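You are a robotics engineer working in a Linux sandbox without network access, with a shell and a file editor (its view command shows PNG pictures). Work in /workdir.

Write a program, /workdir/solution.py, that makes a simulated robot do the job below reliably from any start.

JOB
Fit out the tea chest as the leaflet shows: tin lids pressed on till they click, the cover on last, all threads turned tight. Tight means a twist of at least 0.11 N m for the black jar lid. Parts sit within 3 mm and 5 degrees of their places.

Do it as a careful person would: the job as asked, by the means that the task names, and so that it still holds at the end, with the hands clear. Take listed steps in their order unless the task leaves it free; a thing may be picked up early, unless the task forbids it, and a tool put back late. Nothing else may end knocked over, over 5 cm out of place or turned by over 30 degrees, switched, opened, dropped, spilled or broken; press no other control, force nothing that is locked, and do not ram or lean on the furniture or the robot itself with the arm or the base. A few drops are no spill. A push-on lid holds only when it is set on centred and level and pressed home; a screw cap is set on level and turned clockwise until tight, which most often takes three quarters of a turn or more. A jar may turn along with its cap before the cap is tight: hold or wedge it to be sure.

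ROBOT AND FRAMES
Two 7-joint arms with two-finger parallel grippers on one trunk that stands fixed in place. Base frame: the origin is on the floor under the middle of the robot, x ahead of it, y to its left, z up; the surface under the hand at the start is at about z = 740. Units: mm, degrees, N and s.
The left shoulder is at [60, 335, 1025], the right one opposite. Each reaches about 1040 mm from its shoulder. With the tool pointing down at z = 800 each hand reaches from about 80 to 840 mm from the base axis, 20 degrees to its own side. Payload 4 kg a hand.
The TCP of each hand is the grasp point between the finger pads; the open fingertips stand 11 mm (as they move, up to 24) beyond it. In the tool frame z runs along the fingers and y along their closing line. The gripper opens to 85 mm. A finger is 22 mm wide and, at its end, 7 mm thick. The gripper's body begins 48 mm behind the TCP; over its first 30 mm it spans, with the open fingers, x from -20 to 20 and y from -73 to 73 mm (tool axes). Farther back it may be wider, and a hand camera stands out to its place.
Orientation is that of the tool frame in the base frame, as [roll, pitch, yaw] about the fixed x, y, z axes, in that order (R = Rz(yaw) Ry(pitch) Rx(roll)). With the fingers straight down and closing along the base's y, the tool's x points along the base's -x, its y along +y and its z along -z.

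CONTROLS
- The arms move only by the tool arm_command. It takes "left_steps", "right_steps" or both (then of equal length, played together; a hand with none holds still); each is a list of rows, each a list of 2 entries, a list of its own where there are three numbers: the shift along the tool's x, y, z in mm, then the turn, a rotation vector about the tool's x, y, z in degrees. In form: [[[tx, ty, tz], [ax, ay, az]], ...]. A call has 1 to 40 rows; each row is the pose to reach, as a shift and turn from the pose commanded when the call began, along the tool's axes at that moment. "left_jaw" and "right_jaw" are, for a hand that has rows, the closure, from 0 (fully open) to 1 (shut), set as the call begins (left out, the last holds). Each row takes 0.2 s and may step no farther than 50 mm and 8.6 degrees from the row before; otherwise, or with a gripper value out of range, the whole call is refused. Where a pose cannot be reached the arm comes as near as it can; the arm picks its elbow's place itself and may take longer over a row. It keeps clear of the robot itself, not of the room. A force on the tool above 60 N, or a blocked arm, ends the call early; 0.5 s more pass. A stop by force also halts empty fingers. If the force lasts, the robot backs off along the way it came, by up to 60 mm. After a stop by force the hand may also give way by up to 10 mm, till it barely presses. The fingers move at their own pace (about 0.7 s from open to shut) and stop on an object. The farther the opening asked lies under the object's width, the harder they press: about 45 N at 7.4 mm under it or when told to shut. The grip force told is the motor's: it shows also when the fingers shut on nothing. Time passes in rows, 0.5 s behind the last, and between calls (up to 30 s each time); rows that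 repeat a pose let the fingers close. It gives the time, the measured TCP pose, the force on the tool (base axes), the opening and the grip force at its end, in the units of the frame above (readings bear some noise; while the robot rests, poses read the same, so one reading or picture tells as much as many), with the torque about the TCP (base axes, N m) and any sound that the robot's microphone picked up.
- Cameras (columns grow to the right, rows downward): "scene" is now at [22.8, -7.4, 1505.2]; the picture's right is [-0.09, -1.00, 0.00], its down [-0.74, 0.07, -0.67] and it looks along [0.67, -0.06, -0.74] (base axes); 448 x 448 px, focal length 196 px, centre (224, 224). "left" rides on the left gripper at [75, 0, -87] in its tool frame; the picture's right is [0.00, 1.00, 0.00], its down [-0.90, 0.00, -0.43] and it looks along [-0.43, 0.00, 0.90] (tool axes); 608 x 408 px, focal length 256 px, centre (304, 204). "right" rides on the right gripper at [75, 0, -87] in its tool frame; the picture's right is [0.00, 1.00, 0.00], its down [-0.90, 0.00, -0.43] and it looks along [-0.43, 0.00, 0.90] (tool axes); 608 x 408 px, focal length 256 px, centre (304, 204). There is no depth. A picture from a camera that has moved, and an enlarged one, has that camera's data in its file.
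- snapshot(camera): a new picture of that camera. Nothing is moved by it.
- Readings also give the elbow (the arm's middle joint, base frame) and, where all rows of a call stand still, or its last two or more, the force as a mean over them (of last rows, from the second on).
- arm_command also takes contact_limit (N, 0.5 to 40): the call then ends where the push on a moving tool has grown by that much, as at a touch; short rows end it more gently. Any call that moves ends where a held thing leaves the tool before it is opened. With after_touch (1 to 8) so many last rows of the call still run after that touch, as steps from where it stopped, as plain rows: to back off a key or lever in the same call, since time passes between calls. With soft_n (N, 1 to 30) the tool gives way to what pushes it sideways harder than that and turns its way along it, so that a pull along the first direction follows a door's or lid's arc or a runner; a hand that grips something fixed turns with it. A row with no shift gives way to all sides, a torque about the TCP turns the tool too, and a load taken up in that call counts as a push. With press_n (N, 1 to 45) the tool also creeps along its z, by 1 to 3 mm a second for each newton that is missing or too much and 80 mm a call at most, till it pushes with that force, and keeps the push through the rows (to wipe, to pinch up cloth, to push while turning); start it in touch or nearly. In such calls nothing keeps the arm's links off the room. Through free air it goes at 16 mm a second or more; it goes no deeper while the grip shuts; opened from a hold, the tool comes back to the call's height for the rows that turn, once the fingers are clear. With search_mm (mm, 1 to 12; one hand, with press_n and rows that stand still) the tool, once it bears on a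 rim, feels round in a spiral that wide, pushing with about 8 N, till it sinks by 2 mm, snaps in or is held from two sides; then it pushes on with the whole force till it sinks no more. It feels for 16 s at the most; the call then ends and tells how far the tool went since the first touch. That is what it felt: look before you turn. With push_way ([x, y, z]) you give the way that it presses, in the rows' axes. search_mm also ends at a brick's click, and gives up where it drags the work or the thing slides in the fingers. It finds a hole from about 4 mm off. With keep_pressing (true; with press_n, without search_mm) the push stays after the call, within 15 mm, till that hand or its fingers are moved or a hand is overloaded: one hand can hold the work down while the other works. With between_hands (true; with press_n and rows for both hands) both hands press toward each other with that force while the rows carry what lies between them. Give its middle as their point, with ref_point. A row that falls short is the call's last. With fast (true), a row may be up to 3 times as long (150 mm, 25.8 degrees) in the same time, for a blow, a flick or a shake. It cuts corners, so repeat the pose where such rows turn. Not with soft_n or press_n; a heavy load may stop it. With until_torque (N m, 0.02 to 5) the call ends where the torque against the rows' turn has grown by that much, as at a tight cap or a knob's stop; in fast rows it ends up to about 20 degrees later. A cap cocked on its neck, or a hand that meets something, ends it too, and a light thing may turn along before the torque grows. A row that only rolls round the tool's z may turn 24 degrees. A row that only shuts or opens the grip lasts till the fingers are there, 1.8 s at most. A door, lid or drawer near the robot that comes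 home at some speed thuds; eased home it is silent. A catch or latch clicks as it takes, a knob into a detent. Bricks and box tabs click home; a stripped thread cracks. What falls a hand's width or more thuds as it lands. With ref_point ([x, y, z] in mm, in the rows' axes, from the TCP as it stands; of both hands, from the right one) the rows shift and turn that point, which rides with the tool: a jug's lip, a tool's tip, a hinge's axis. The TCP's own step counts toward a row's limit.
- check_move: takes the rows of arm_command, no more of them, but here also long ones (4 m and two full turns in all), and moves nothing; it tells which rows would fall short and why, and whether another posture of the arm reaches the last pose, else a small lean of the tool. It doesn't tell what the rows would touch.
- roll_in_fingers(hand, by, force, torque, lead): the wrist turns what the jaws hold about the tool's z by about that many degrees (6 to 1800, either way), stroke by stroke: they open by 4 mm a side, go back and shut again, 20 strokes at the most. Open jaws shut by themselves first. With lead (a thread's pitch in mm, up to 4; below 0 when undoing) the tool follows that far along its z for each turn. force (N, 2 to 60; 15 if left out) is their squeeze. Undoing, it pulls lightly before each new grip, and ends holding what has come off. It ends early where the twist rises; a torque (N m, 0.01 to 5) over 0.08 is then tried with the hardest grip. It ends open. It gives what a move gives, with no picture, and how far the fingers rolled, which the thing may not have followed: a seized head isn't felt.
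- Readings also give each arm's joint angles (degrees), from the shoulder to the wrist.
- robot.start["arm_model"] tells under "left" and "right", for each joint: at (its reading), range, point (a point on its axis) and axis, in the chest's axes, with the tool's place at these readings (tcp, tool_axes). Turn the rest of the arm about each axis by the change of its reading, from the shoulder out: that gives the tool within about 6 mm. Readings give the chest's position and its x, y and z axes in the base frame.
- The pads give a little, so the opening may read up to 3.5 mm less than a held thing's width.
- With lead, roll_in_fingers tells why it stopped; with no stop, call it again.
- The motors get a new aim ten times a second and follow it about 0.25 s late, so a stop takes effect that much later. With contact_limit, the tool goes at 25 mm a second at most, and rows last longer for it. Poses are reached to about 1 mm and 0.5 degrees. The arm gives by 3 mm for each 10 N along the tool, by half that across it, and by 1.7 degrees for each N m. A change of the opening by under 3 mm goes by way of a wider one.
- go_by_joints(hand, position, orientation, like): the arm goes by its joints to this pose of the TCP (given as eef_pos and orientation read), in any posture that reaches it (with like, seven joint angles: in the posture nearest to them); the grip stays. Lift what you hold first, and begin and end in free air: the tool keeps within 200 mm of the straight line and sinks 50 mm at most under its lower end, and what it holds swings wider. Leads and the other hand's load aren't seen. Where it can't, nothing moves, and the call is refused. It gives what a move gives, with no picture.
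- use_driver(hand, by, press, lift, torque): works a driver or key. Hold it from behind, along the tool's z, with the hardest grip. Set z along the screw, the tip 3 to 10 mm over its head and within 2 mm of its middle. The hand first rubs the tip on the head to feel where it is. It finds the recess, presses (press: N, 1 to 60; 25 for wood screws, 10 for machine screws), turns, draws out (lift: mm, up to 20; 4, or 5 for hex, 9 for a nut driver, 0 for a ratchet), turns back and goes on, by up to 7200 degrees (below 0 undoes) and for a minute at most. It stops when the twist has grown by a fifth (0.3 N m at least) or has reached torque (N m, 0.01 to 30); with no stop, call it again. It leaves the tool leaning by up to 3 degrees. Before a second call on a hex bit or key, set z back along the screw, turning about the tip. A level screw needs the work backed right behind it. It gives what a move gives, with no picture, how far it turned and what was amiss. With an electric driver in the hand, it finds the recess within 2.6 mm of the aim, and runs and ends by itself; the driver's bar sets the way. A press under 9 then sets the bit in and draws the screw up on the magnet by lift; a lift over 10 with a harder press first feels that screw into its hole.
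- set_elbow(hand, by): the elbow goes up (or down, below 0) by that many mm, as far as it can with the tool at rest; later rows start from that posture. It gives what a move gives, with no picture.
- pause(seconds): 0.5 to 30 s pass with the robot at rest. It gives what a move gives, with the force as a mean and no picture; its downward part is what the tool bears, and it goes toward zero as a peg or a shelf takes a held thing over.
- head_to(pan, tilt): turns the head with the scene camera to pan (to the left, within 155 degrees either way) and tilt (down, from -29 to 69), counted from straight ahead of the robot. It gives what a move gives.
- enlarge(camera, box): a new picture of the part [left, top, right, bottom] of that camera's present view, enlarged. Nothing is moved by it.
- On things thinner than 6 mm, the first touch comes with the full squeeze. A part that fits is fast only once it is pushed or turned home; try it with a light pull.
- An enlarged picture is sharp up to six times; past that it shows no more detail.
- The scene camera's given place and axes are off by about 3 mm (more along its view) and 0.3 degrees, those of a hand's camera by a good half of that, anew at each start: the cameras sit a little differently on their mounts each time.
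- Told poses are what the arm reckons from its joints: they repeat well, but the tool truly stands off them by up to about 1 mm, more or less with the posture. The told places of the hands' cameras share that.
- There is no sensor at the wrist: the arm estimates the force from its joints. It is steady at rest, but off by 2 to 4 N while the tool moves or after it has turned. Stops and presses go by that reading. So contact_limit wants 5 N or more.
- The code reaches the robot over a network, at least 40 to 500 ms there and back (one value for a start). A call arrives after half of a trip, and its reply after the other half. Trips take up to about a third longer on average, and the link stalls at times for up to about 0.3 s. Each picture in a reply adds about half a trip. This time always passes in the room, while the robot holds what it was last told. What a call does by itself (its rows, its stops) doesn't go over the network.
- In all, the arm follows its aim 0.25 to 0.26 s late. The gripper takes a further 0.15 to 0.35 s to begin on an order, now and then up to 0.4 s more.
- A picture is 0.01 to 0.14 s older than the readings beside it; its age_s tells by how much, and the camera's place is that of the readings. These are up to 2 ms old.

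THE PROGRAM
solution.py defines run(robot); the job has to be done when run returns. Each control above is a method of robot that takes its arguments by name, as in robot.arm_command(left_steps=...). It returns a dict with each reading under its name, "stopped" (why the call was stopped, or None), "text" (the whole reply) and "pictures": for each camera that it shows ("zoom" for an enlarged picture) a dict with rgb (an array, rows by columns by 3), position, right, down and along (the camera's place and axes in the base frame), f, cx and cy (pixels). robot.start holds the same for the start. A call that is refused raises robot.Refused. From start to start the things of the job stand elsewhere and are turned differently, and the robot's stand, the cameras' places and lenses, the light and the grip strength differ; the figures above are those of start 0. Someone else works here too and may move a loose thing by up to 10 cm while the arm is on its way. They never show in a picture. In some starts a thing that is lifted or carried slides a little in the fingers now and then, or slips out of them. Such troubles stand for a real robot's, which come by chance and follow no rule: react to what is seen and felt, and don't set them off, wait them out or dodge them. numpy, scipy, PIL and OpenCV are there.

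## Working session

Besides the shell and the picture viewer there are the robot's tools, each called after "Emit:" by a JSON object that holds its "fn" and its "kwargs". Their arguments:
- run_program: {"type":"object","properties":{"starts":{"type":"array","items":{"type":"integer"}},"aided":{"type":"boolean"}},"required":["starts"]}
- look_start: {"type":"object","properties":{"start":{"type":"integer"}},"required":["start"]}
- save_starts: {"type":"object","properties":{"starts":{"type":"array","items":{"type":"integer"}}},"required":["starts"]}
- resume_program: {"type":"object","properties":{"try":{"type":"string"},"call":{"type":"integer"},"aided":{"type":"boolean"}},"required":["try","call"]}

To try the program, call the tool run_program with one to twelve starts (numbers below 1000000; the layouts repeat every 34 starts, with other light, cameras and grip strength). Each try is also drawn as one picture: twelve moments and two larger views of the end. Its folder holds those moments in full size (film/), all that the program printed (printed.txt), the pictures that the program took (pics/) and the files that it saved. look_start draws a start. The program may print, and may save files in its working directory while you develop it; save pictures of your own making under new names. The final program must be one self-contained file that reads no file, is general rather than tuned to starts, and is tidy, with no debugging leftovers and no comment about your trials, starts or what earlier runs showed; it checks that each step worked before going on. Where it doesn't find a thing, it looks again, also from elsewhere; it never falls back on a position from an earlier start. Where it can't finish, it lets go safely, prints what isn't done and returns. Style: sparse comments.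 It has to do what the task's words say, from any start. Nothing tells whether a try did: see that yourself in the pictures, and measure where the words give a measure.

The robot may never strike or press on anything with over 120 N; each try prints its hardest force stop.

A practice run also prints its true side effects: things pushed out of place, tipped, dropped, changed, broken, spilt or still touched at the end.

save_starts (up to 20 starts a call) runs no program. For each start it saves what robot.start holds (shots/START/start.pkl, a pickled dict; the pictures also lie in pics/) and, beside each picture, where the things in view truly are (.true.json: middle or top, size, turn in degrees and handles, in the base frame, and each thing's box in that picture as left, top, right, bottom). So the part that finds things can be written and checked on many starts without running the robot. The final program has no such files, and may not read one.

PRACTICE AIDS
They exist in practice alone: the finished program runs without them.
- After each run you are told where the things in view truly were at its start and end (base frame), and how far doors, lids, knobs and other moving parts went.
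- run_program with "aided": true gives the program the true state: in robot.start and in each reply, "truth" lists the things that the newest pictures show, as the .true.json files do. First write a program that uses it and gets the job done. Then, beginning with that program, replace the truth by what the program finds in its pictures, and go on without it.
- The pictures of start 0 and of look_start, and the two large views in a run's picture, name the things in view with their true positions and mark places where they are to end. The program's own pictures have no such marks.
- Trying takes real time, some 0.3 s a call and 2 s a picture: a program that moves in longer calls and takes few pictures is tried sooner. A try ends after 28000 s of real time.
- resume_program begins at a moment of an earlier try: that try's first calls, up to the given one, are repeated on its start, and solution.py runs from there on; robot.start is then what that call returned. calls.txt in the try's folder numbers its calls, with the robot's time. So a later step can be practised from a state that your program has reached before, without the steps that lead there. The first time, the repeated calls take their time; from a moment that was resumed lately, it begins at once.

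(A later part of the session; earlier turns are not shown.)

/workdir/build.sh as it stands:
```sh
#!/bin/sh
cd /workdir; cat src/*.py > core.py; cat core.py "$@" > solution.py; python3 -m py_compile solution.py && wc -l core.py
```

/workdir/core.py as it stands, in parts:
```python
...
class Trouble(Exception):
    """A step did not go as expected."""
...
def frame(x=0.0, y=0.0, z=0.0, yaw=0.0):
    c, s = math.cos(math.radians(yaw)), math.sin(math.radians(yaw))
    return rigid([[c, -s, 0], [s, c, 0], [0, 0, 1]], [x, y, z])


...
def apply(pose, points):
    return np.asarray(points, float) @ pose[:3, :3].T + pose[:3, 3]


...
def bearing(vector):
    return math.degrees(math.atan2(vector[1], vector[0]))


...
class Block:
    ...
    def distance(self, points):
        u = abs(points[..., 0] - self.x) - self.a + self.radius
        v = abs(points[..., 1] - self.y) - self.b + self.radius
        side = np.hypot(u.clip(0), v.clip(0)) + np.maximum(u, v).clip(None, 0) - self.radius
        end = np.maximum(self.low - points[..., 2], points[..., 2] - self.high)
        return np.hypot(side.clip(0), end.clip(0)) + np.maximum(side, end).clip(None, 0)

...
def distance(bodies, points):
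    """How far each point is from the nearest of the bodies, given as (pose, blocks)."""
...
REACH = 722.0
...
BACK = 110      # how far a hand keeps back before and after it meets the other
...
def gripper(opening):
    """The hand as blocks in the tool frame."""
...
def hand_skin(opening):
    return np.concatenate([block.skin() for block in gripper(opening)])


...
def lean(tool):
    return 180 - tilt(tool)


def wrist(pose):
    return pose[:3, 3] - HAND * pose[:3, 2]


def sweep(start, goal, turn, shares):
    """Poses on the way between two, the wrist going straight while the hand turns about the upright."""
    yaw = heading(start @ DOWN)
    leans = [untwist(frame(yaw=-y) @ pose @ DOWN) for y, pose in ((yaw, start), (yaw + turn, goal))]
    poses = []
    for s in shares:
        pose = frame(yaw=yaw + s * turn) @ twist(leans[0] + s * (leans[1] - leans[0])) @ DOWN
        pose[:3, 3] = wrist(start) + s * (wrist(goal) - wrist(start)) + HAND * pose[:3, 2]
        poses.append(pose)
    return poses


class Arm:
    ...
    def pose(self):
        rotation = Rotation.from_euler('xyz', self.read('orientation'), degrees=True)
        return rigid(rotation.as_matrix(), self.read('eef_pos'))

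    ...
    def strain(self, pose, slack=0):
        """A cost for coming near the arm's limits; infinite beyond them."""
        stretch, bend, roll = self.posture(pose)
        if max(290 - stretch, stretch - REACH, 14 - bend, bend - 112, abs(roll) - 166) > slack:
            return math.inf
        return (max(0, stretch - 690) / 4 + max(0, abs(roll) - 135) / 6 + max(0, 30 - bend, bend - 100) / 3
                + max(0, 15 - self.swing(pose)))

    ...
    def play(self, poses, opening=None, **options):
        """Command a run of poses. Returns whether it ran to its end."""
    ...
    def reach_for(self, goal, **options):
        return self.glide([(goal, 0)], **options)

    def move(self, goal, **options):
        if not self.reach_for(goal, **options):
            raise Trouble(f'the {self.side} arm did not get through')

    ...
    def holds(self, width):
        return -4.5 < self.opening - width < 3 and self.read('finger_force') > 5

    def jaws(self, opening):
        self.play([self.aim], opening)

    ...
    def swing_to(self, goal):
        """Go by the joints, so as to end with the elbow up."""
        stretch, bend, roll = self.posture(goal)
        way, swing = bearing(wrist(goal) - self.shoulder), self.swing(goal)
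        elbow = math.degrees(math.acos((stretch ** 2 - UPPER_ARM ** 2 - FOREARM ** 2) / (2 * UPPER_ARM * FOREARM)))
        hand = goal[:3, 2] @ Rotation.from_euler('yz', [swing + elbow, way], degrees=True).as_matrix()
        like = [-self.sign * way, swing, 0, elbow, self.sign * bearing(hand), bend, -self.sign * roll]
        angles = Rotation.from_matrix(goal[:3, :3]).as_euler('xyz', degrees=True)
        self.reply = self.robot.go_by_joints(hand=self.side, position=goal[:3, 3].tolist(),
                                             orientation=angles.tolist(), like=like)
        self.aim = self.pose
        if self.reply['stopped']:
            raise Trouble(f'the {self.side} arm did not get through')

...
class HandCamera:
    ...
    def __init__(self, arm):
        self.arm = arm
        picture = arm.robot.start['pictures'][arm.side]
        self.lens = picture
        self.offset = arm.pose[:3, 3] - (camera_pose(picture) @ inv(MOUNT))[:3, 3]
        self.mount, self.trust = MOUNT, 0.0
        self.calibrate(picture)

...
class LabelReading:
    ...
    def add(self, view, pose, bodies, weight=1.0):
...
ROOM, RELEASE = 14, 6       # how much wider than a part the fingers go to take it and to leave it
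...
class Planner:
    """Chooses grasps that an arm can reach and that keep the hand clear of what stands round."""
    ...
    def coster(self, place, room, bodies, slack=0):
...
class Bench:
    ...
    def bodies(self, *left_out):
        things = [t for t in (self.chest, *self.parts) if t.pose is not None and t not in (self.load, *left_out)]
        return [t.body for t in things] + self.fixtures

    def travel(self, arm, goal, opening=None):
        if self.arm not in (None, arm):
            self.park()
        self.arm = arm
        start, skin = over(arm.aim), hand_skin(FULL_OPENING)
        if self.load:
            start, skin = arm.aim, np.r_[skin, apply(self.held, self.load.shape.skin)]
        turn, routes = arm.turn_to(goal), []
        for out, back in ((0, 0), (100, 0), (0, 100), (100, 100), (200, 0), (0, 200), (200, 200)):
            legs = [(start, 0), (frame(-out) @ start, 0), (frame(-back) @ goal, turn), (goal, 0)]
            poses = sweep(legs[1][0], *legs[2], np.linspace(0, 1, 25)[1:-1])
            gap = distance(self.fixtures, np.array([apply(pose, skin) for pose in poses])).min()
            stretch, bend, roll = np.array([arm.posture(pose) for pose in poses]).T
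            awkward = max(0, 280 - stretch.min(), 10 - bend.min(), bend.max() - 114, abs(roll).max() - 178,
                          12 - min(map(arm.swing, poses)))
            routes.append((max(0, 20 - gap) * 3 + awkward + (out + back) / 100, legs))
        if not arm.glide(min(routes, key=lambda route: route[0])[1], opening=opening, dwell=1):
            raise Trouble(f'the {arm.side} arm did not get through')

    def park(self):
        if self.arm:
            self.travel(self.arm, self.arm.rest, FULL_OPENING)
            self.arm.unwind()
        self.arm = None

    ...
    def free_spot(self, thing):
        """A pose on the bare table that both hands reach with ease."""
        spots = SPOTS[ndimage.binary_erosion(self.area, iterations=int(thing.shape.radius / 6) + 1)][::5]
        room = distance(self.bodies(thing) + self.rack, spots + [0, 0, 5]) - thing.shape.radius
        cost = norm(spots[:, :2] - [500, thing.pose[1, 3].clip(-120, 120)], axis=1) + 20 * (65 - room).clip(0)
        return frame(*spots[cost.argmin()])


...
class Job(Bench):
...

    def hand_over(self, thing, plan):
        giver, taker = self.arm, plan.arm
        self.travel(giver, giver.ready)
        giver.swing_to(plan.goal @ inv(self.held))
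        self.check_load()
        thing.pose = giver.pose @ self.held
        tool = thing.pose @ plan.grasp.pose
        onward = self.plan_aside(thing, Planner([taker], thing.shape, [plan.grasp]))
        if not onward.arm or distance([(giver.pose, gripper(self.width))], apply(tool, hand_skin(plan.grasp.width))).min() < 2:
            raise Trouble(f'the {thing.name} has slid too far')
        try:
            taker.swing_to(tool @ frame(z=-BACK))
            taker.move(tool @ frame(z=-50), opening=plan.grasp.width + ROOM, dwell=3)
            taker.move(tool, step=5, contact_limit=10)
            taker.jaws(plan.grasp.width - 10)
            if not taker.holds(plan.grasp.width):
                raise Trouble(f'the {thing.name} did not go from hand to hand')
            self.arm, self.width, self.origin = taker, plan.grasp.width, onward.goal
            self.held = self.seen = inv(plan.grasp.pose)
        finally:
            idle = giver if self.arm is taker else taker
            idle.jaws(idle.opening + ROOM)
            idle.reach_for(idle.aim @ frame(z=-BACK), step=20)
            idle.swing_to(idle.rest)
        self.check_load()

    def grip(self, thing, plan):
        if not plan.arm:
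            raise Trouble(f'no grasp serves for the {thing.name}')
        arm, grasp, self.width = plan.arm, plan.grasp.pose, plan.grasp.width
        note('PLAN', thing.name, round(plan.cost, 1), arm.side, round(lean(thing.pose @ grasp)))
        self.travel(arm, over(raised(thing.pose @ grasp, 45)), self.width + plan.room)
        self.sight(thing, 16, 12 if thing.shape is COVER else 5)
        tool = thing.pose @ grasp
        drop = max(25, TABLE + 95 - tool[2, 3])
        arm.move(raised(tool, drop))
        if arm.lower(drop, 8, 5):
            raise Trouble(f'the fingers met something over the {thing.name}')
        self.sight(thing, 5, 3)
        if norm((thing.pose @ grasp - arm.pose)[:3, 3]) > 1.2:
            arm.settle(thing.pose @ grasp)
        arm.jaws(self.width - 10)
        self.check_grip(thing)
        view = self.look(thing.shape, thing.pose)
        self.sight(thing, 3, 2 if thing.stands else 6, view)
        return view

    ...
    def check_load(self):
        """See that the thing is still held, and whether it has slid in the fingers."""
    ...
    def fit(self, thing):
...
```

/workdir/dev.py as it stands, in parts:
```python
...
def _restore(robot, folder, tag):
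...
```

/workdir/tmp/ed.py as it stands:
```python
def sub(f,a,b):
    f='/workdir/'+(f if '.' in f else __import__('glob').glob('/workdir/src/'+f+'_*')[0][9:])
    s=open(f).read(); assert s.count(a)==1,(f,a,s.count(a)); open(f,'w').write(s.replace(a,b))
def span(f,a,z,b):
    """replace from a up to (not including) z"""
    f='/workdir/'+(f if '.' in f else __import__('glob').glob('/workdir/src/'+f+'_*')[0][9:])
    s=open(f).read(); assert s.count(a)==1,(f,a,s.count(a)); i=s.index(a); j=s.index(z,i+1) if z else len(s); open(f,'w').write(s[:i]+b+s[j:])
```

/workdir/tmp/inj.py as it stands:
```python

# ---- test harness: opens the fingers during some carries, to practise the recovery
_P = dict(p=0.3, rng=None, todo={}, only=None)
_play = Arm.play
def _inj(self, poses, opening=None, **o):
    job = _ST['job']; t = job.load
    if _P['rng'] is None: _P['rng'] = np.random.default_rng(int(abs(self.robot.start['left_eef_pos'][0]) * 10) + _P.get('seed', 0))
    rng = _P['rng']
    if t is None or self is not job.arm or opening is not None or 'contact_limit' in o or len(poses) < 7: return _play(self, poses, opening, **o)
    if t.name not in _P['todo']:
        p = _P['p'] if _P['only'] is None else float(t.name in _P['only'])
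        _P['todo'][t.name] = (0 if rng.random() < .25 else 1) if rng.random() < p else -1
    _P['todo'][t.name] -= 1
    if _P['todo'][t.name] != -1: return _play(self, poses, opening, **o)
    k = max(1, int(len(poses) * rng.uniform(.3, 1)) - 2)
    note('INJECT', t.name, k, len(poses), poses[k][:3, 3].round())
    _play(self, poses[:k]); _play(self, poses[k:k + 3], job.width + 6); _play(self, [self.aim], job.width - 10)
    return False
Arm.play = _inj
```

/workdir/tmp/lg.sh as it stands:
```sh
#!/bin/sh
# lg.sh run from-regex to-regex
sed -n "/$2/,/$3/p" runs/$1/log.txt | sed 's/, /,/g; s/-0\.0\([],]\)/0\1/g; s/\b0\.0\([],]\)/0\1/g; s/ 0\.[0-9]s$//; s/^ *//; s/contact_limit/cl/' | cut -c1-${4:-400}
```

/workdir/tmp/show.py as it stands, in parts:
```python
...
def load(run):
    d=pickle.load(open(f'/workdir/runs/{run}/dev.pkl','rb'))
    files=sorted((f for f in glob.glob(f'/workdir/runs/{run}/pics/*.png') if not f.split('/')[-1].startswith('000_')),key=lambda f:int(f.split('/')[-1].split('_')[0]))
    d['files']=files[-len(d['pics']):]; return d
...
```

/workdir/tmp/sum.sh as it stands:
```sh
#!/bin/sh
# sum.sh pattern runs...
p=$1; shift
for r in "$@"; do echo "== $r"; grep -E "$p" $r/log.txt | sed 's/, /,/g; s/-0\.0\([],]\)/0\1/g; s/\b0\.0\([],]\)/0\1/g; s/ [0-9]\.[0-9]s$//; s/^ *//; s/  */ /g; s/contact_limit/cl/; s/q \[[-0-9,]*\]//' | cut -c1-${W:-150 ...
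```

```bash
cd /workdir && cat > tmp/gbj.py <<'E'
import sys,pickle,numpy as np
for r in sys.argv[1:]:
    C=pickle.load(open(r+'/dev.pkl','rb'))['calls']; last=None; seen=set()
    for i,(n,kw,rep) in enumerate(C):
        if n=='go_by_joints':
            h=kw['hand']; R=lambda v:np.round(v).astype(int).tolist()
            key=(tuple(np.round(np.array(kw['like'])/20)),isinstance(rep,str),round(last[h+'_joint angles'][6]/30))
            if key not in seen: print(i+1,h,'from',R(last[h+'_joint angles']),'to',R(kw['position']),R(kw['orientation']),'like',R(kw['like']),'->',rep if isinstance(rep,str) else R(rep[h+'_joint angles']))
            seen.add(key)
        if isinstance(rep,dict) and 'left_joint angles' in rep: last=rep
E
python3 tmp/gbj.py runs/020_*; python3 - <<'E'
import pickle
d=pickle.load(open('/workdir/runs/020_start41/dev.pkl','rb'))
m=d['start']['arm_model']['right']
print([j['range'] for j in (m['joints'] if isinstance(m,dict) and 'joints' in m else m)] if m else m)
E
```

```text
3 right from [-61, 36, -69, 72, 33, 93, 103] to [480, -530, 1080] [-180, 0, 105] like [-25, 21, 0, 74, 0, 85, 130] -> [-26, 22, -1, 74, 0, 85, 130]
564 right from [5, 20, -12, 93, 4, 67, 25] to [500, -32, 970] [-90, 0, 0] like [-1, 55, 0, 107, -89, 90, 72] -> [-3, 55, -2, 107, -87, 89, 72]
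601 right from [57, 31, 68, 95, -30, 75, -88] to [500, -32, 970] [-90, 0, 0] like [-1, 55, 0, 107, -89, 90, 72] -> [-2, 54, -1, 107, -88, 89, 72]
612 right from [14, 32, 72, 76, -30, 93, -48] to [480, -530, 1080] [-180, 0, -101] like [-25, 21, 0, 74, 0, 85, -76] -> [-24, 21, 2, 74, -1, 85, -75]
639 right from [23, 20, 13, 93, -5, 68, -143] to [500, -32, 970] [-90, 0, 0] like [-1, 55, 0, 107, -89, 90, 72] -> it found no way there; nothing moved
475 left from [8, 27, 57, 75, -23, 89, 89] to [480, 530, 1080] [180, 0, -43] like [-25, 21, 0, 74, 0, 85, 68] -> [-26, 21, 0, 74, 0, 85, 69]
87 left from [6, 26, 52, 76, -21, 88, -111] to [478, 530, 1078] [-180, 0, 155] like [-25, 21, 0, 74, 0, 85, -130] -> [-26, 21, 0, 74, 0, 85, -129]
207 left from [0, 21, -19, 92, 8, 68, -42] to [500, 51, 975] [-180, 63, 90] like [1, 36, 0, 106, -73, 68, -41] -> [0, 36, -1, 106, -72, 68, -41]
241 left from [18, 20, 7, 93, -3, 68, -6] to [500, 51, 975] [-178, 62, 92] like [1, 36, 0, 106, -73, 68, -43] -> [1, 36, 1, 106, -72, 69, -43]
311 left from [45, 23, 46, 94, -18, 70, -141] to [500, 48, 972] [180, -66, -89] like [0, 38, 0, 107, -76, 70, 143] -> it found no way there; nothing moved
413 left from [18, 20, 6, 93, -2, 67, 3] to [500, 53, 973] [-179, 65, 91] like [0, 38, 0, 106, -74, 70, -39] -> [-1, 38, 0, 106, -74, 70, -39]
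625 left from [24, 20, 14, 93, -5, 68, -53] to [500, 15, 938] [179, -75, -89] like [2, 48, 0, 108, -86, 75, 155] -> it found no way there; nothing moved
805 left from [32, 20, 25, 94, -9, 68, -41] to [500, 16, 938] [179, -75, -90] like [2, 48, 0, 107, -85, 75, 155] -> it found no way there; nothing movedTraceback (most recent call last):
  File "<stdin>", line 4, in <module>
TypeError: string indices must be integers, not 'str'
```

```bash
cd /workdir/tmp && cat > e2.py <<'E'
from ed import *
sub('c','''    """Poses on the way between two, the wrist going straight while the hand turns about the upright."""''','''    """Poses between two: seen from above, the wrist goes straight while the hand turns about the upright."""''')
sub('c','''        poses.append(pose)
    return poses''','''        pose[2, 3] = start[2, 3] + s * (goal - start)[2, 3]
        poses.append(pose)
    return poses''')
sub('c','''        if max(290 - stretch, stretch - REACH, 14 - bend, bend - 112, abs(roll) - 166) > slack:
            return math.inf
        return (max(0, stretch - 690) / 4 + max(0, abs(roll) - 135) / 6 + max(0, 30 - bend, bend - 100) / 3
                + max(0, 15 - self.swing(pose)))''','''        across = -self.sign * wrist(pose)[1]
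        if max(290 - stretch, stretch - REACH, 14 - bend, bend - 112, abs(roll) - 166, across - 240) > slack:
            return math.inf
        return (max(0, stretch - 690) / 4 + max(0, abs(roll) - 135) / 6 + max(0, 30 - bend, bend - 100) / 3
                + max(0, 15 - self.swing(pose)) + max(0, across - 150) / 10)''')
sub('c','''        way, swing = bearing(wrist(goal) - self.shoulder), self.swing(goal)
''','''        if abs(roll - self.roll) > 120:
            self.play([self.aim @ frame(yaw=turn) for turn in np.linspace(0, 0.7 * (self.roll - roll), 32)])
        way, swing = bearing(wrist(goal) - self.shoulder), self.swing(goal)
''')
sub('g','''        self.arm = arm
        start, skin''','''        self.arm = arm
        if lean(arm.aim) > 58:
            arm.swing_to(arm.ready)
        start, skin''')
sub('g','''            awkward = max(0, 280 - stretch.min(), 10 - bend.min(), bend.max() - 114, abs(roll).max() - 178,
                          12 - min(map(arm.swing, poses)))''','''            awkward = max(0, 280 - stretch.min(), stretch.max() - REACH - 4, 10 - bend.min(), bend.max() - 114,
                          abs(roll).max() - 178, 12 - min(map(arm.swing, poses)))''')
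span('h','    def hand_over(self','    def grip(self','''    def hand_over(self, thing, plan):
        giver, taker, grasp = self.arm, plan.arm, plan.grasp
        self.travel(giver, giver.ready)
        giver.swing_to(plan.goal @ inv(self.held))
        self.check_load()
        tool = giver.pose @ self.held @ grasp.pose
        if distance([(giver.pose, gripper(self.width))], apply(tool, hand_skin(grasp.width))).min() < 2:
            raise Trouble(f'the {thing.name} has slid too far')
        spot = self.free_spot(thing)
        cost = Planner(self.arms, thing.shape).coster(spot, RELEASE, self.bodies() + self.rack)
        onward = min((spot @ frame(yaw=turn) for turn in range(0, 360, 30)),
                     key=lambda place: cost(taker, place @ grasp.pose, grasp.width))
        try:
            taker.swing_to(tool @ frame(z=-BACK))
            taker.move(tool @ frame(z=-50), opening=grasp.width + ROOM, dwell=3)
            taker.move(tool, step=5, contact_limit=10)
            taker.jaws(grasp.width - 10)
            if not taker.holds(grasp.width):
                raise Trouble(f'the {thing.name} did not go from hand to hand')
            self.arm, self.width, self.origin = taker, grasp.width, onward
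            self.held = self.seen = inv(grasp.pose)
        finally:
            idle = giver if self.arm is taker else taker
            idle.jaws(idle.opening + ROOM)
            idle.reach_for(idle.aim @ frame(z=-BACK), step=20)
            idle.swing_to(idle.rest)
        self.travel(taker, taker.ready)
        self.check_load()

''')
E
python3 e2.py; cd ..; grep CHECKPOINT runs/020_start4*/log.txt | grep -E '(green lid|red tin|strainer) 1'
cat > tmp/res.py <<'E'

def _run(robot):
    job = _restore(robot, _RES[0], _RES[1]); t = job.by[_RES[1].rstrip(' 0123456789')]
    if _RES[1][-1].isdigit(): t.pose = None
    _ST['limit'] = 3
    job.fit(t); job.park()
E
cat > tmp/r.sh <<'E'
#!/bin/sh
# r.sh RUN TAG
cd /workdir; echo "_RES=('$1','$2')" > tmp/res0.py; ./build.sh dev.py tmp/res0.py ${3:-tmp/res.py}; grep "CHECKPOINT $2 call" runs/$1/log.txt
E
chmod +x tmp/r.sh; tmp/r.sh 020_start41 'green lid 1'
```

```text
runs/020_start41/log.txt:CHECKPOINT red tin 1 call 322
runs/020_start41/log.txt:CHECKPOINT green lid 1 call 536
runs/020_start42/log.txt:CHECKPOINT strainer 1 call 232
runs/020_start42/log.txt:CHECKPOINT red tin 1 call 383
runs/020_start43/log.txt:CHECKPOINT strainer 1 call 182
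runs/020_start44/log.txt:CHECKPOINT strainer 1 call 298
runs/020_start44/log.txt:CHECKPOINT red tin 1 call 594
1840 core.py
CHECKPOINT green lid 1 call 536
```

```bash
cd /workdir && cat > tmp/res.py <<'E'

def _which(robot):
    def miss(r):
        d = _pk.load(open(f'/workdir/runs/{r[0]}/dev.pkl', 'rb')); rep = d['calls'][d['cp'][r[1]]['n'] - 1][2]
        return sum(norm(np.subtract(rep[k], robot.start[k])) for k in ('left_eef_pos', 'right_eef_pos'))
    return min(_RES, key=miss)
def _run(robot):
    run, tag = _which(robot)
    job = _restore(robot, run, tag); t = job.by[tag.rstrip(' 0123456789')]
    if tag[-1].isdigit(): t.pose = None
    _ST['limit'] = 3
    job.fit(t); job.park()
E
cat > tmp/r.sh <<'E'
#!/bin/sh
# r.sh RUN TAG [RUN TAG ...]
cd /workdir; echo "_RES=[]" > tmp/res0.py
while [ -n "$1" ]; do echo "_RES.append(('$1','$2'))" >> tmp/res0.py; grep -H "CHECKPOINT $2 call" runs/$1/log.txt; shift 2; done
./build.sh dev.py tmp/res0.py ${X:-tmp/res.py}
E
tmp/r.sh 020_start41 'green lid 1' 020_start42 'red tin 1' 020_start43 'strainer 1' 020_start44 'red tin 1'
```

```text
runs/020_start41/log.txt:CHECKPOINT green lid 1 call 536
runs/020_start42/log.txt:CHECKPOINT red tin 1 call 383
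runs/020_start43/log.txt:CHECKPOINT strainer 1 call 182
runs/020_start44/log.txt:CHECKPOINT red tin 1 call 594
1840 core.py
```

Emit:
{"fn": "resume_program", "kwargs": {"try": "020_start41", "call": 536, "aided": true}}

```text
start 41: the program ran to its end; ended at 1088 s after 78 calls; force stops 0; side effects: none; picture: runs/021_start41/film.png
truly, at the start (base frame, mm): tea chest middle [652.0, -54.0, 764.0], turned 179.0 degrees; long divider middle [616.0, 301.0, 767.0], turned -76.0 degrees; short divider middle [575.0, 291.0, 767.0], turned -76.0 degrees; short divider middle [534.0, 280.0, 767.0], turned -76.0 degrees; green tea tin middle [558.0, -213.0, 770.0], turned 83.0 degrees; red tea tin middle [504.0, -349.0, 770.0], turned -162.0 degrees; blue tea tin middle [662.0, -419.0, 770.0], turned 140.0 degrees; yellow tea tin middle [690.0, -206.0, 770.0], turned -179.0 degrees; honey jar middle [630.0, -299.0, 770.0], turned 37.0 degrees; drip cup middle [487.0, 149.0, 765.0], turned 15.0 degrees; strainer basket middle [732.0, 377.0, 762.0], turned 42.0 degrees; chest cover middle [796.0, 224.0, 774.0], turned 17.0 degrees; green tin lid middle [502.0, 21.0, 747.0], turned 98.0 degrees; red tin lid middle [582.0, -403.0, 747.0], turned 89.0 degrees; blue tin lid middle [468.0, -263.0, 747.0], turned 49.0 degrees; yellow tin lid middle [472.0, -522.0, 747.0], turned 52.0 degrees
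truly, at the end (base frame, mm): tea chest middle [651.0, -54.0, 764.0], turned 178.0 degrees; long divider middle [651.0, -55.0, 769.0], turned -2.0 degrees; short divider middle [683.0, -55.0, 769.0], turned -92.0 degrees; short divider middle [620.0, -53.0, 769.0], turned -92.0 degrees; green tea tin middle [713.0, -87.0, 780.0], turned 177.0 degrees; red tea tin middle [650.0, -85.0, 780.0], turned 177.0 degrees; blue tea tin middle [588.0, -83.0, 780.0], turned 179.0 degrees; yellow tea tin middle [715.0, -25.0, 780.0], turned 175.0 degrees; honey jar middle [653.0, -23.0, 780.0], turned 177.0 degrees; drip cup middle [590.0, -21.0, 775.0], turned -63.0 degrees; strainer basket middle [589.0, -21.0, 790.0], turned 70.0 degrees; chest cover middle [796.0, 224.0, 774.0], turned 17.0 degrees; green tin lid middle [713.0, -87.0, 808.0], turned -42.0 degrees; red tin lid middle [650.0, -85.0, 808.0], turned 87.0 degrees; blue tin lid middle [588.0, -83.0, 808.0], turned 47.0 degrees; yellow tin lid middle [715.0, -25.0, 808.0], turned -168.0 degrees
```

Emit:
{"fn": "resume_program", "kwargs": {"try": "020_start43", "call": 182, "aided": true}}

```text
start 43: the program ran to its end; ended at 550 s after 75 calls; force stops 0; side effects: none; picture: runs/022_start43/film.png
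truly, at the start (base frame, mm): tea chest middle [658.0, 16.0, 764.0], turned -88.0 degrees; long divider middle [644.0, 253.0, 767.0], turned -73.0 degrees; short divider middle [604.0, 241.0, 767.0], turned -73.0 degrees; short divider middle [564.0, 229.0, 767.0], turned -73.0 degrees; green tea tin middle [776.0, -212.0, 770.0], turned -90.0 degrees; red tea tin middle [786.0, -340.0, 770.0], turned 10.0 degrees; blue tea tin middle [514.0, -354.0, 770.0], turned -147.0 degrees; yellow tea tin middle [541.0, -100.0, 770.0], turned -3.0 degrees; honey jar middle [806.0, 16.0, 770.0], turned -152.0 degrees; drip cup middle [579.0, 450.0, 765.0], turned 3.0 degrees; strainer basket middle [871.0, 364.0, 762.0], turned -167.0 degrees; chest cover middle [931.0, 150.0, 774.0], turned -87.0 degrees; green tin lid middle [649.0, -337.0, 747.0], turned -150.0 degrees; red tin lid middle [608.0, -458.0, 747.0], turned -164.0 degrees; blue tin lid middle [487.0, -223.0, 747.0], turned 179.0 degrees; yellow tin lid middle [711.0, -458.0, 747.0], turned 70.0 degrees
truly, at the end (base frame, mm): tea chest middle [658.0, 14.0, 764.0], turned -91.0 degrees; long divider middle [659.0, 14.0, 769.0], turned -91.0 degrees; short divider middle [658.0, -17.0, 769.0], turned -1.0 degrees; short divider middle [659.0, 46.0, 769.0], turned -1.0 degrees; green tea tin middle [776.0, -212.0, 770.0], turned -90.0 degrees; red tea tin middle [786.0, -340.0, 770.0], turned 10.0 degrees; blue tea tin middle [514.0, -354.0, 770.0], turned -147.0 degrees; yellow tea tin middle [541.0, -100.0, 770.0], turned -3.0 degrees; honey jar middle [627.0, 15.0, 780.0], turned -92.0 degrees; drip cup middle [626.0, -47.0, 775.0], turned -13.0 degrees; strainer basket middle [627.0, -48.0, 790.0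], turned 165.0 degrees; chest cover middle [932.0, 150.0, 774.0], turned -87.0 degrees; green tin lid middle [649.0, -337.0, 747.0], turned -150.0 degrees; red tin lid middle [608.0, -458.0, 747.0], turned -164.0 degrees; blue tin lid middle [487.0, -223.0, 747.0], turned 179.0 degrees; yellow tin lid middle [711.0, -458.0, 747.0], turned 70.0 degrees
```

```bash
cd /workdir && for r in 021_start41 022_start43; do tmp/lg.sh $r 'STANDUP' 'EXAMINED' 600 | sed -E "s/\{'position'.*\]\}//" | cut -c1-170 | sed -n '11,30p'; done
```

```text
fit6 p16 green lid HELD d [-0.15,-0.05,0.45,-0.02,-1.51,0] at [678.6,-178.3,842.9] -96.1 share 0.99 n 84 
SLID green lid [-0.1 -0.1  0.5 -0.  -1.5  0. ]
#563 t975.5 r  12  [479.8,-230.5,989.9] F [0.1,1.2,-1.8] w 50.3 31.8 q [-5,92,2,67,21]
#564 t980.9 r go_by_joints 0  [500.2,-33.0,970.2] F [-2.2,-0.6,-0.2] w 50.3 31.8 q [-1,109,-89,88,73]
fit7 p17 green lid HELD d [-0.15,0,0.16,-0.01,0.12,0] at [499.8,-23.8,969.5] 29.5 share 0.82 n 84 
#566 t985.4 l go_by_joints 0  [500.6,110.0,970.4] F [-1.7,-0.1,0.8] w 85.2 0.1 q [0,105,-78,94,-19]
#567 t987.4 l  7 {'jaw': 0.24} [499.6,49.8,969.9] F [-3.5,0.7,0.7] w 64.4 0.0 q [-3,107,-85,89,-18]
#568 t990.3 l  12 {'cl': 10} [499.7,0.4,969.6] F [1.4,-1.5,0.5] w 64.4 0.1 q [-5,107,-90,85,-18]
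#569 t991.5 l  1 {'jaw': 0.52} [499.6,0.4,969.6] F [0.8,-2.1,1.9] w 50.0 34.0 q [-5,107,-90,85,-17]
#570 t992.7 r  1 {'jaw': 0.24} [500.3,-33.1,970.0] F [-0.1,-0.8,-0.9] w 64.4 0.2 q [-1,109,-89,88,73]
#571 t994.9 r  8  [497.7,-143.0,970.3] F [-1.7,-0.1,-1.2] w 64.4 0.1 q [4,106,-77,97,72]
#572 t999.5 r go_by_joints 0  [480.1,-529.9,1080.5] F [-0.8,1.9,-2.0] w 64.4 0.0 q [1,73,0,85,73]
#573 t1004.8 l go_by_joints 0  [480.3,230.2,990.6] F [3.6,-2.7,-0.9] w 50.0 33.7 q [1,93,0,67,-55]
#574 t1006.4 l  5  [480.3,230.1,989.4] F [3.4,-2.0,-1.3] w 50.0 33.6 q [1,93,0,67,-55]
fit8 p18 green lid HELD d [-0.46,-0.02,0.89,0.02,-0.84,0] at [479.7,229.7,964.8] -17.6 share 0.99 n 84 
#576 t1014.0 l  34  [457.1,-120.2,852.1] F [1.8,0,-0.8] w 50.0 33.6 q [-47,66,40,71,107]
fit9 p19 green lid HELD d [-0.52,0.06,1.12,0.01,-0.57,0] at [457.5,-120.5,827.1] 119.9 share 0.99 n 84 
#578 t1015.5 l  4  [458.4,-120.1,833.0] F [2.6,-2.5,-1.1] w 50.0 33.8 q [-46,66,41,70,106]
#579 t1020.3 l  22 {'cl': 7} [458.1,-119.7,763.9] F [0.6,0.5,-0.1] w 50.0 33.3 q [-44,69,44,63,104] TOUCH
#580 t1021.5 l  1 {'jaw': 0.34} [458.2,-119.7,763.9] F [0.8,1.3,-0.5] w 57.1 0.0 q [-44,69,44,63,104]
fit6 p13 strainer HELD d [-4.06,0.15,-0.33,0.03,-9.45,0.08] at [841.9,333.7,872.9] 101.0 share 0.93 n 69 
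SLID strainer [-4.1  0.2 -0.3  0.  -9.5  0.1]
#206 t433.3 l  17  [480.2,228.9,989.6] F [-1.0,0.5,-0.9] w 39.7 35.8 q [-23,92,9,67,-30]
#207 t438.1 l go_by_joints 0  [500.1,51.6,974.9] F [-1.1,2.1,-2.9] w 39.7 35.6 q [0,103,-61,60,-55]
fit7 p14 strainer HELD d [0.47,0.02,0.82,0.02,-2.6,0.03] at [500.5,56.4,967.7] -150.3 share 0.79 n 80 
fit8 p14 strainer HELD d [2.67,-0.02,1.06,0.01,-0.48,0.02] at [500.5,55.9,970.0] -150.2 share 0.78 n 67 
fit9 p14 strainer HELD d [2.67,0.16,2.94,0.01,4.41,-0.01] at [500.7,56.6,963.1] -150.3 share 0.79 n 75 
fit10 p14 strainer HELD d [0.65,-0.06,3.1,0.01,-6.5,0.05] at [500.4,52.1,971.8] -150.2 share 0.53 n 70 BAD
fit11 p14 strainer HELD d [-6.4,-0.01,-1.78,0,0.66,0] at [500.5,54.7,968.2] -150.3 share 0.63 n 41 
SLID strainer [ 0.5  0.   0.8  0.  -2.6  0. ]
#209 t443.5 r go_by_joints 0  [499.2,-109.6,976.2] F [0.9,0,-6.2] w 85.3 0.0 q [0,106,-78,91,-21]
#210 t445.7 r  7 {'jaw': 0.26} [499.9,-49.7,973.4] F [0.5,1.1,-2.2] w 63.2 0.2 q [-3,107,-84,86,-20]
#211 t448.9 r  12 {'cl': 10} [500.4,0.2,971.6] F [0.7,0.7,-2.9] w 63.2 0.2 q [-5,107,-89,82,-19]
#212 t451.0 r  1 {'jaw': 0.54} [500.1,-0.1,971.6] F [0.1,0.9,-2.3] w 48.1 43.2 q [-5,107,-89,82,-19]
#213 t452.4 l  1 {'jaw': 0.37} [499.9,51.3,974.9] F [-1.3,1.6,-2.5] w 53.6 0.2 q [0,103,-61,60,-55]
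#214 t454.9 l  8  [499.4,136.6,1044.7] F [-2.3,1.6,-2.5] w 53.6 0.0 q [3,97,-54,75,-60]
#215 t458.6 l go_by_joints 0  [479.7,530.5,1080.2] F [0,2.5,-1.9] w 53.6 0.1 q [2,74,0,84,-58]
#216 t464.1 r go_by_joints 0  [479.5,-229.8,989.9] F [-2.4,1.6,3.0] w 48.1 43.2 q [0,93,0,67,-57]
#217 t465.9 r  5  [480.7,-229.8,990.2] F [-1.9,0.5,4.6] w 48.1 42.9 q [0,92,0,67,-57]
fit12 p15 strainer HELD d [0.56,-0.14,6.23,0.03,-1.46,0] at [480.4,-229.6,927.6] -104.6 share 0.58 n 244 
```

Emit:
{"fn": "resume_program", "kwargs": {"try": "020_start42", "call": 383, "aided": true}}

```text
start 42: the program ran to its end; ended at 808 s after 69 calls; force stops 0; side effects: none; picture: runs/023_start42/film.png
truly, at the start (base frame, mm): tea chest middle [652.0, 88.0, 764.0], turned 91.0 degrees; long divider middle [719.0, 333.0, 767.0], turned -96.0 degrees; short divider middle [677.0, 337.0, 767.0], turned -96.0 degrees; short divider middle [635.0, 342.0, 767.0], turned -96.0 degrees; green tea tin middle [775.0, -318.0, 770.0], turned -83.0 degrees; red tea tin middle [428.0, -254.0, 770.0], turned -26.0 degrees; blue tea tin middle [784.0, -37.0, 770.0], turned 142.0 degrees; yellow tea tin middle [481.0, 33.0, 770.0], turned 160.0 degrees; honey jar middle [708.0, -120.0, 770.0], turned -92.0 degrees; drip cup middle [460.0, 267.0, 765.0], turned -86.0 degrees; strainer basket middle [652.0, 468.0, 762.0], turned 71.0 degrees; chest cover middle [887.0, 199.0, 774.0], turned 170.0 degrees; green tin lid middle [555.0, -278.0, 747.0], turned -71.0 degrees; red tin lid middle [436.0, -85.0, 747.0], turned 134.0 degrees; blue tin lid middle [678.0, -497.0, 747.0], turned -117.0 degrees; yellow tin lid middle [572.0, -421.0, 747.0], turned -71.0 degrees
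truly, at the end (base frame, mm): tea chest middle [652.0, 88.0, 764.0], turned 91.0 degrees; long divider middle [652.0, 88.0, 769.0], turned -89.0 degrees; short divider middle [653.0, 57.0, 769.0], turned 1.0 degrees; short divider middle [651.0, 120.0, 769.0], turned -179.0 degrees; green tea tin middle [775.0, -318.0, 770.0], turned -83.0 degrees; red tea tin middle [621.0, 88.0, 780.0], turned 90.0 degrees; blue tea tin middle [620.0, 149.0, 780.0], turned 92.0 degrees; yellow tea tin middle [684.0, 27.0, 780.0], turned 91.0 degrees; honey jar middle [683.0, 88.0, 780.0], turned 92.0 degrees; drip cup middle [683.0, 151.0, 775.0], turned -84.0 degrees; strainer basket middle [683.0, 151.0, 790.0], turned 66.0 degrees; chest cover middle [887.0, 199.0, 774.0], turned 170.0 degrees; green tin lid middle [555.0, -278.0, 747.0], turned -71.0 degrees; red tin lid middle [436.0, -85.0, 747.0], turned 134.0 degrees; blue tin lid middle [678.0, -497.0, 747.0], turned -117.0 degrees; yellow tin lid middle [572.0, -421.0, 747.0], turned -71.0 degrees
```

Emit:
{"fn": "resume_program", "kwargs": {"try": "020_start44", "call": 594, "aided": true}}

```text
start 44: the program ran to its end; ended at 1406 s after 82 calls; force stops 0; side effects: none; picture: runs/024_start44/film.png
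truly, at the start (base frame, mm): tea chest middle [626.0, 31.0, 764.0], turned -96.0 degrees; long divider middle [643.0, 288.0, 767.0], turned -112.0 degrees; short divider middle [604.0, 304.0, 767.0], turned -112.0 degrees; short divider middle [565.0, 319.0, 767.0], turned -112.0 degrees; green tea tin middle [591.0, -336.0, 770.0], turned 72.0 degrees; red tea tin middle [477.0, 127.0, 770.0], turned 123.0 degrees; blue tea tin middle [452.0, -18.0, 770.0], turned -164.0 degrees; yellow tea tin middle [552.0, -177.0, 770.0], turned 76.0 degrees; honey jar middle [749.0, -38.0, 770.0], turned -90.0 degrees; drip cup middle [743.0, 448.0, 765.0], turned 86.0 degrees; strainer basket middle [466.0, 248.0, 762.0], turned 80.0 degrees; chest cover middle [858.0, 210.0, 774.0], turned -148.0 degrees; green tin lid middle [421.0, -199.0, 747.0], turned -29.0 degrees; red tin lid middle [699.0, -435.0, 747.0], turned -10.0 degrees; blue tin lid middle [712.0, -130.0, 747.0], turned 71.0 degrees; yellow tin lid middle [549.0, -496.0, 747.0], turned -38.0 degrees
truly, at the end (base frame, mm): tea chest middle [655.0, 32.0, 764.0], turned -94.0 degrees; long divider middle [654.0, 32.0, 769.0], turned -94.0 degrees; short divider middle [652.0, 1.0, 769.0], turned 176.0 degrees; short divider middle [656.0, 63.0, 769.0], turned 176.0 degrees; green tea tin middle [591.0, -336.0, 770.0], turned 72.0 degrees; red tea tin middle [685.0, 30.0, 780.0], turned -96.0 degrees; blue tea tin middle [682.0, -32.0, 780.0], turned -98.0 degrees; yellow tea tin middle [626.0, 96.0, 780.0], turned -99.0 degrees; honey jar middle [623.0, 34.0, 780.0], turned -94.0 degrees; drip cup middle [618.0, -27.0, 775.0], turned 52.0 degrees; strainer basket middle [619.0, -27.0, 790.0], turned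 163.0 degrees; chest cover middle [858.0, 210.0, 774.0], turned -148.0 degrees; green tin lid middle [421.0, -199.0, 747.0], turned -29.0 degrees; red tin lid middle [699.0, -435.0, 747.0], turned -10.0 degrees; blue tin lid middle [712.0, -130.0, 747.0], turned 71.0 degrees; yellow tin lid middle [549.0, -496.0, 747.0], turned -38.0 degrees
```

```bash
cd /workdir && sed -i 's/p=0.3,/p=0.35,/' tmp/inj.py && ./build.sh dev.py tmp/inj.py && cp -r src tmp/src_v2 && cat > tmp/s.sh <<'E'
#!/bin/sh
cd /workdir; W=110 tmp/sum.sh 'INJECT|TROUBLE|STANDUP|EXAMINED|REFUSED|Traceback' "$@" | sed -E 's/TROUBLE the/T/; s/array//; s/(INJECT [a-z ]*) [0-9].*/\1/; s/EXAMINED [a-z ]*\[[^]]*\] ./E/; s/STANDUP [a-z ]* (inf|[0-9])/U \1/; s/\.[0-9]?([], ])/\1/g; s/[()]//g' | awk '/^INJECT/{skip=1; printf "\n%s", $0; next} skip&&/did not get through/{skip=0; next} /^==/{printf "\n%s", $0; next} {printf " | %s", $0}' | cut -c1-${C:-700}; echo
E
chmod +x tmp/s.sh
```

```text
1840 core.py
```

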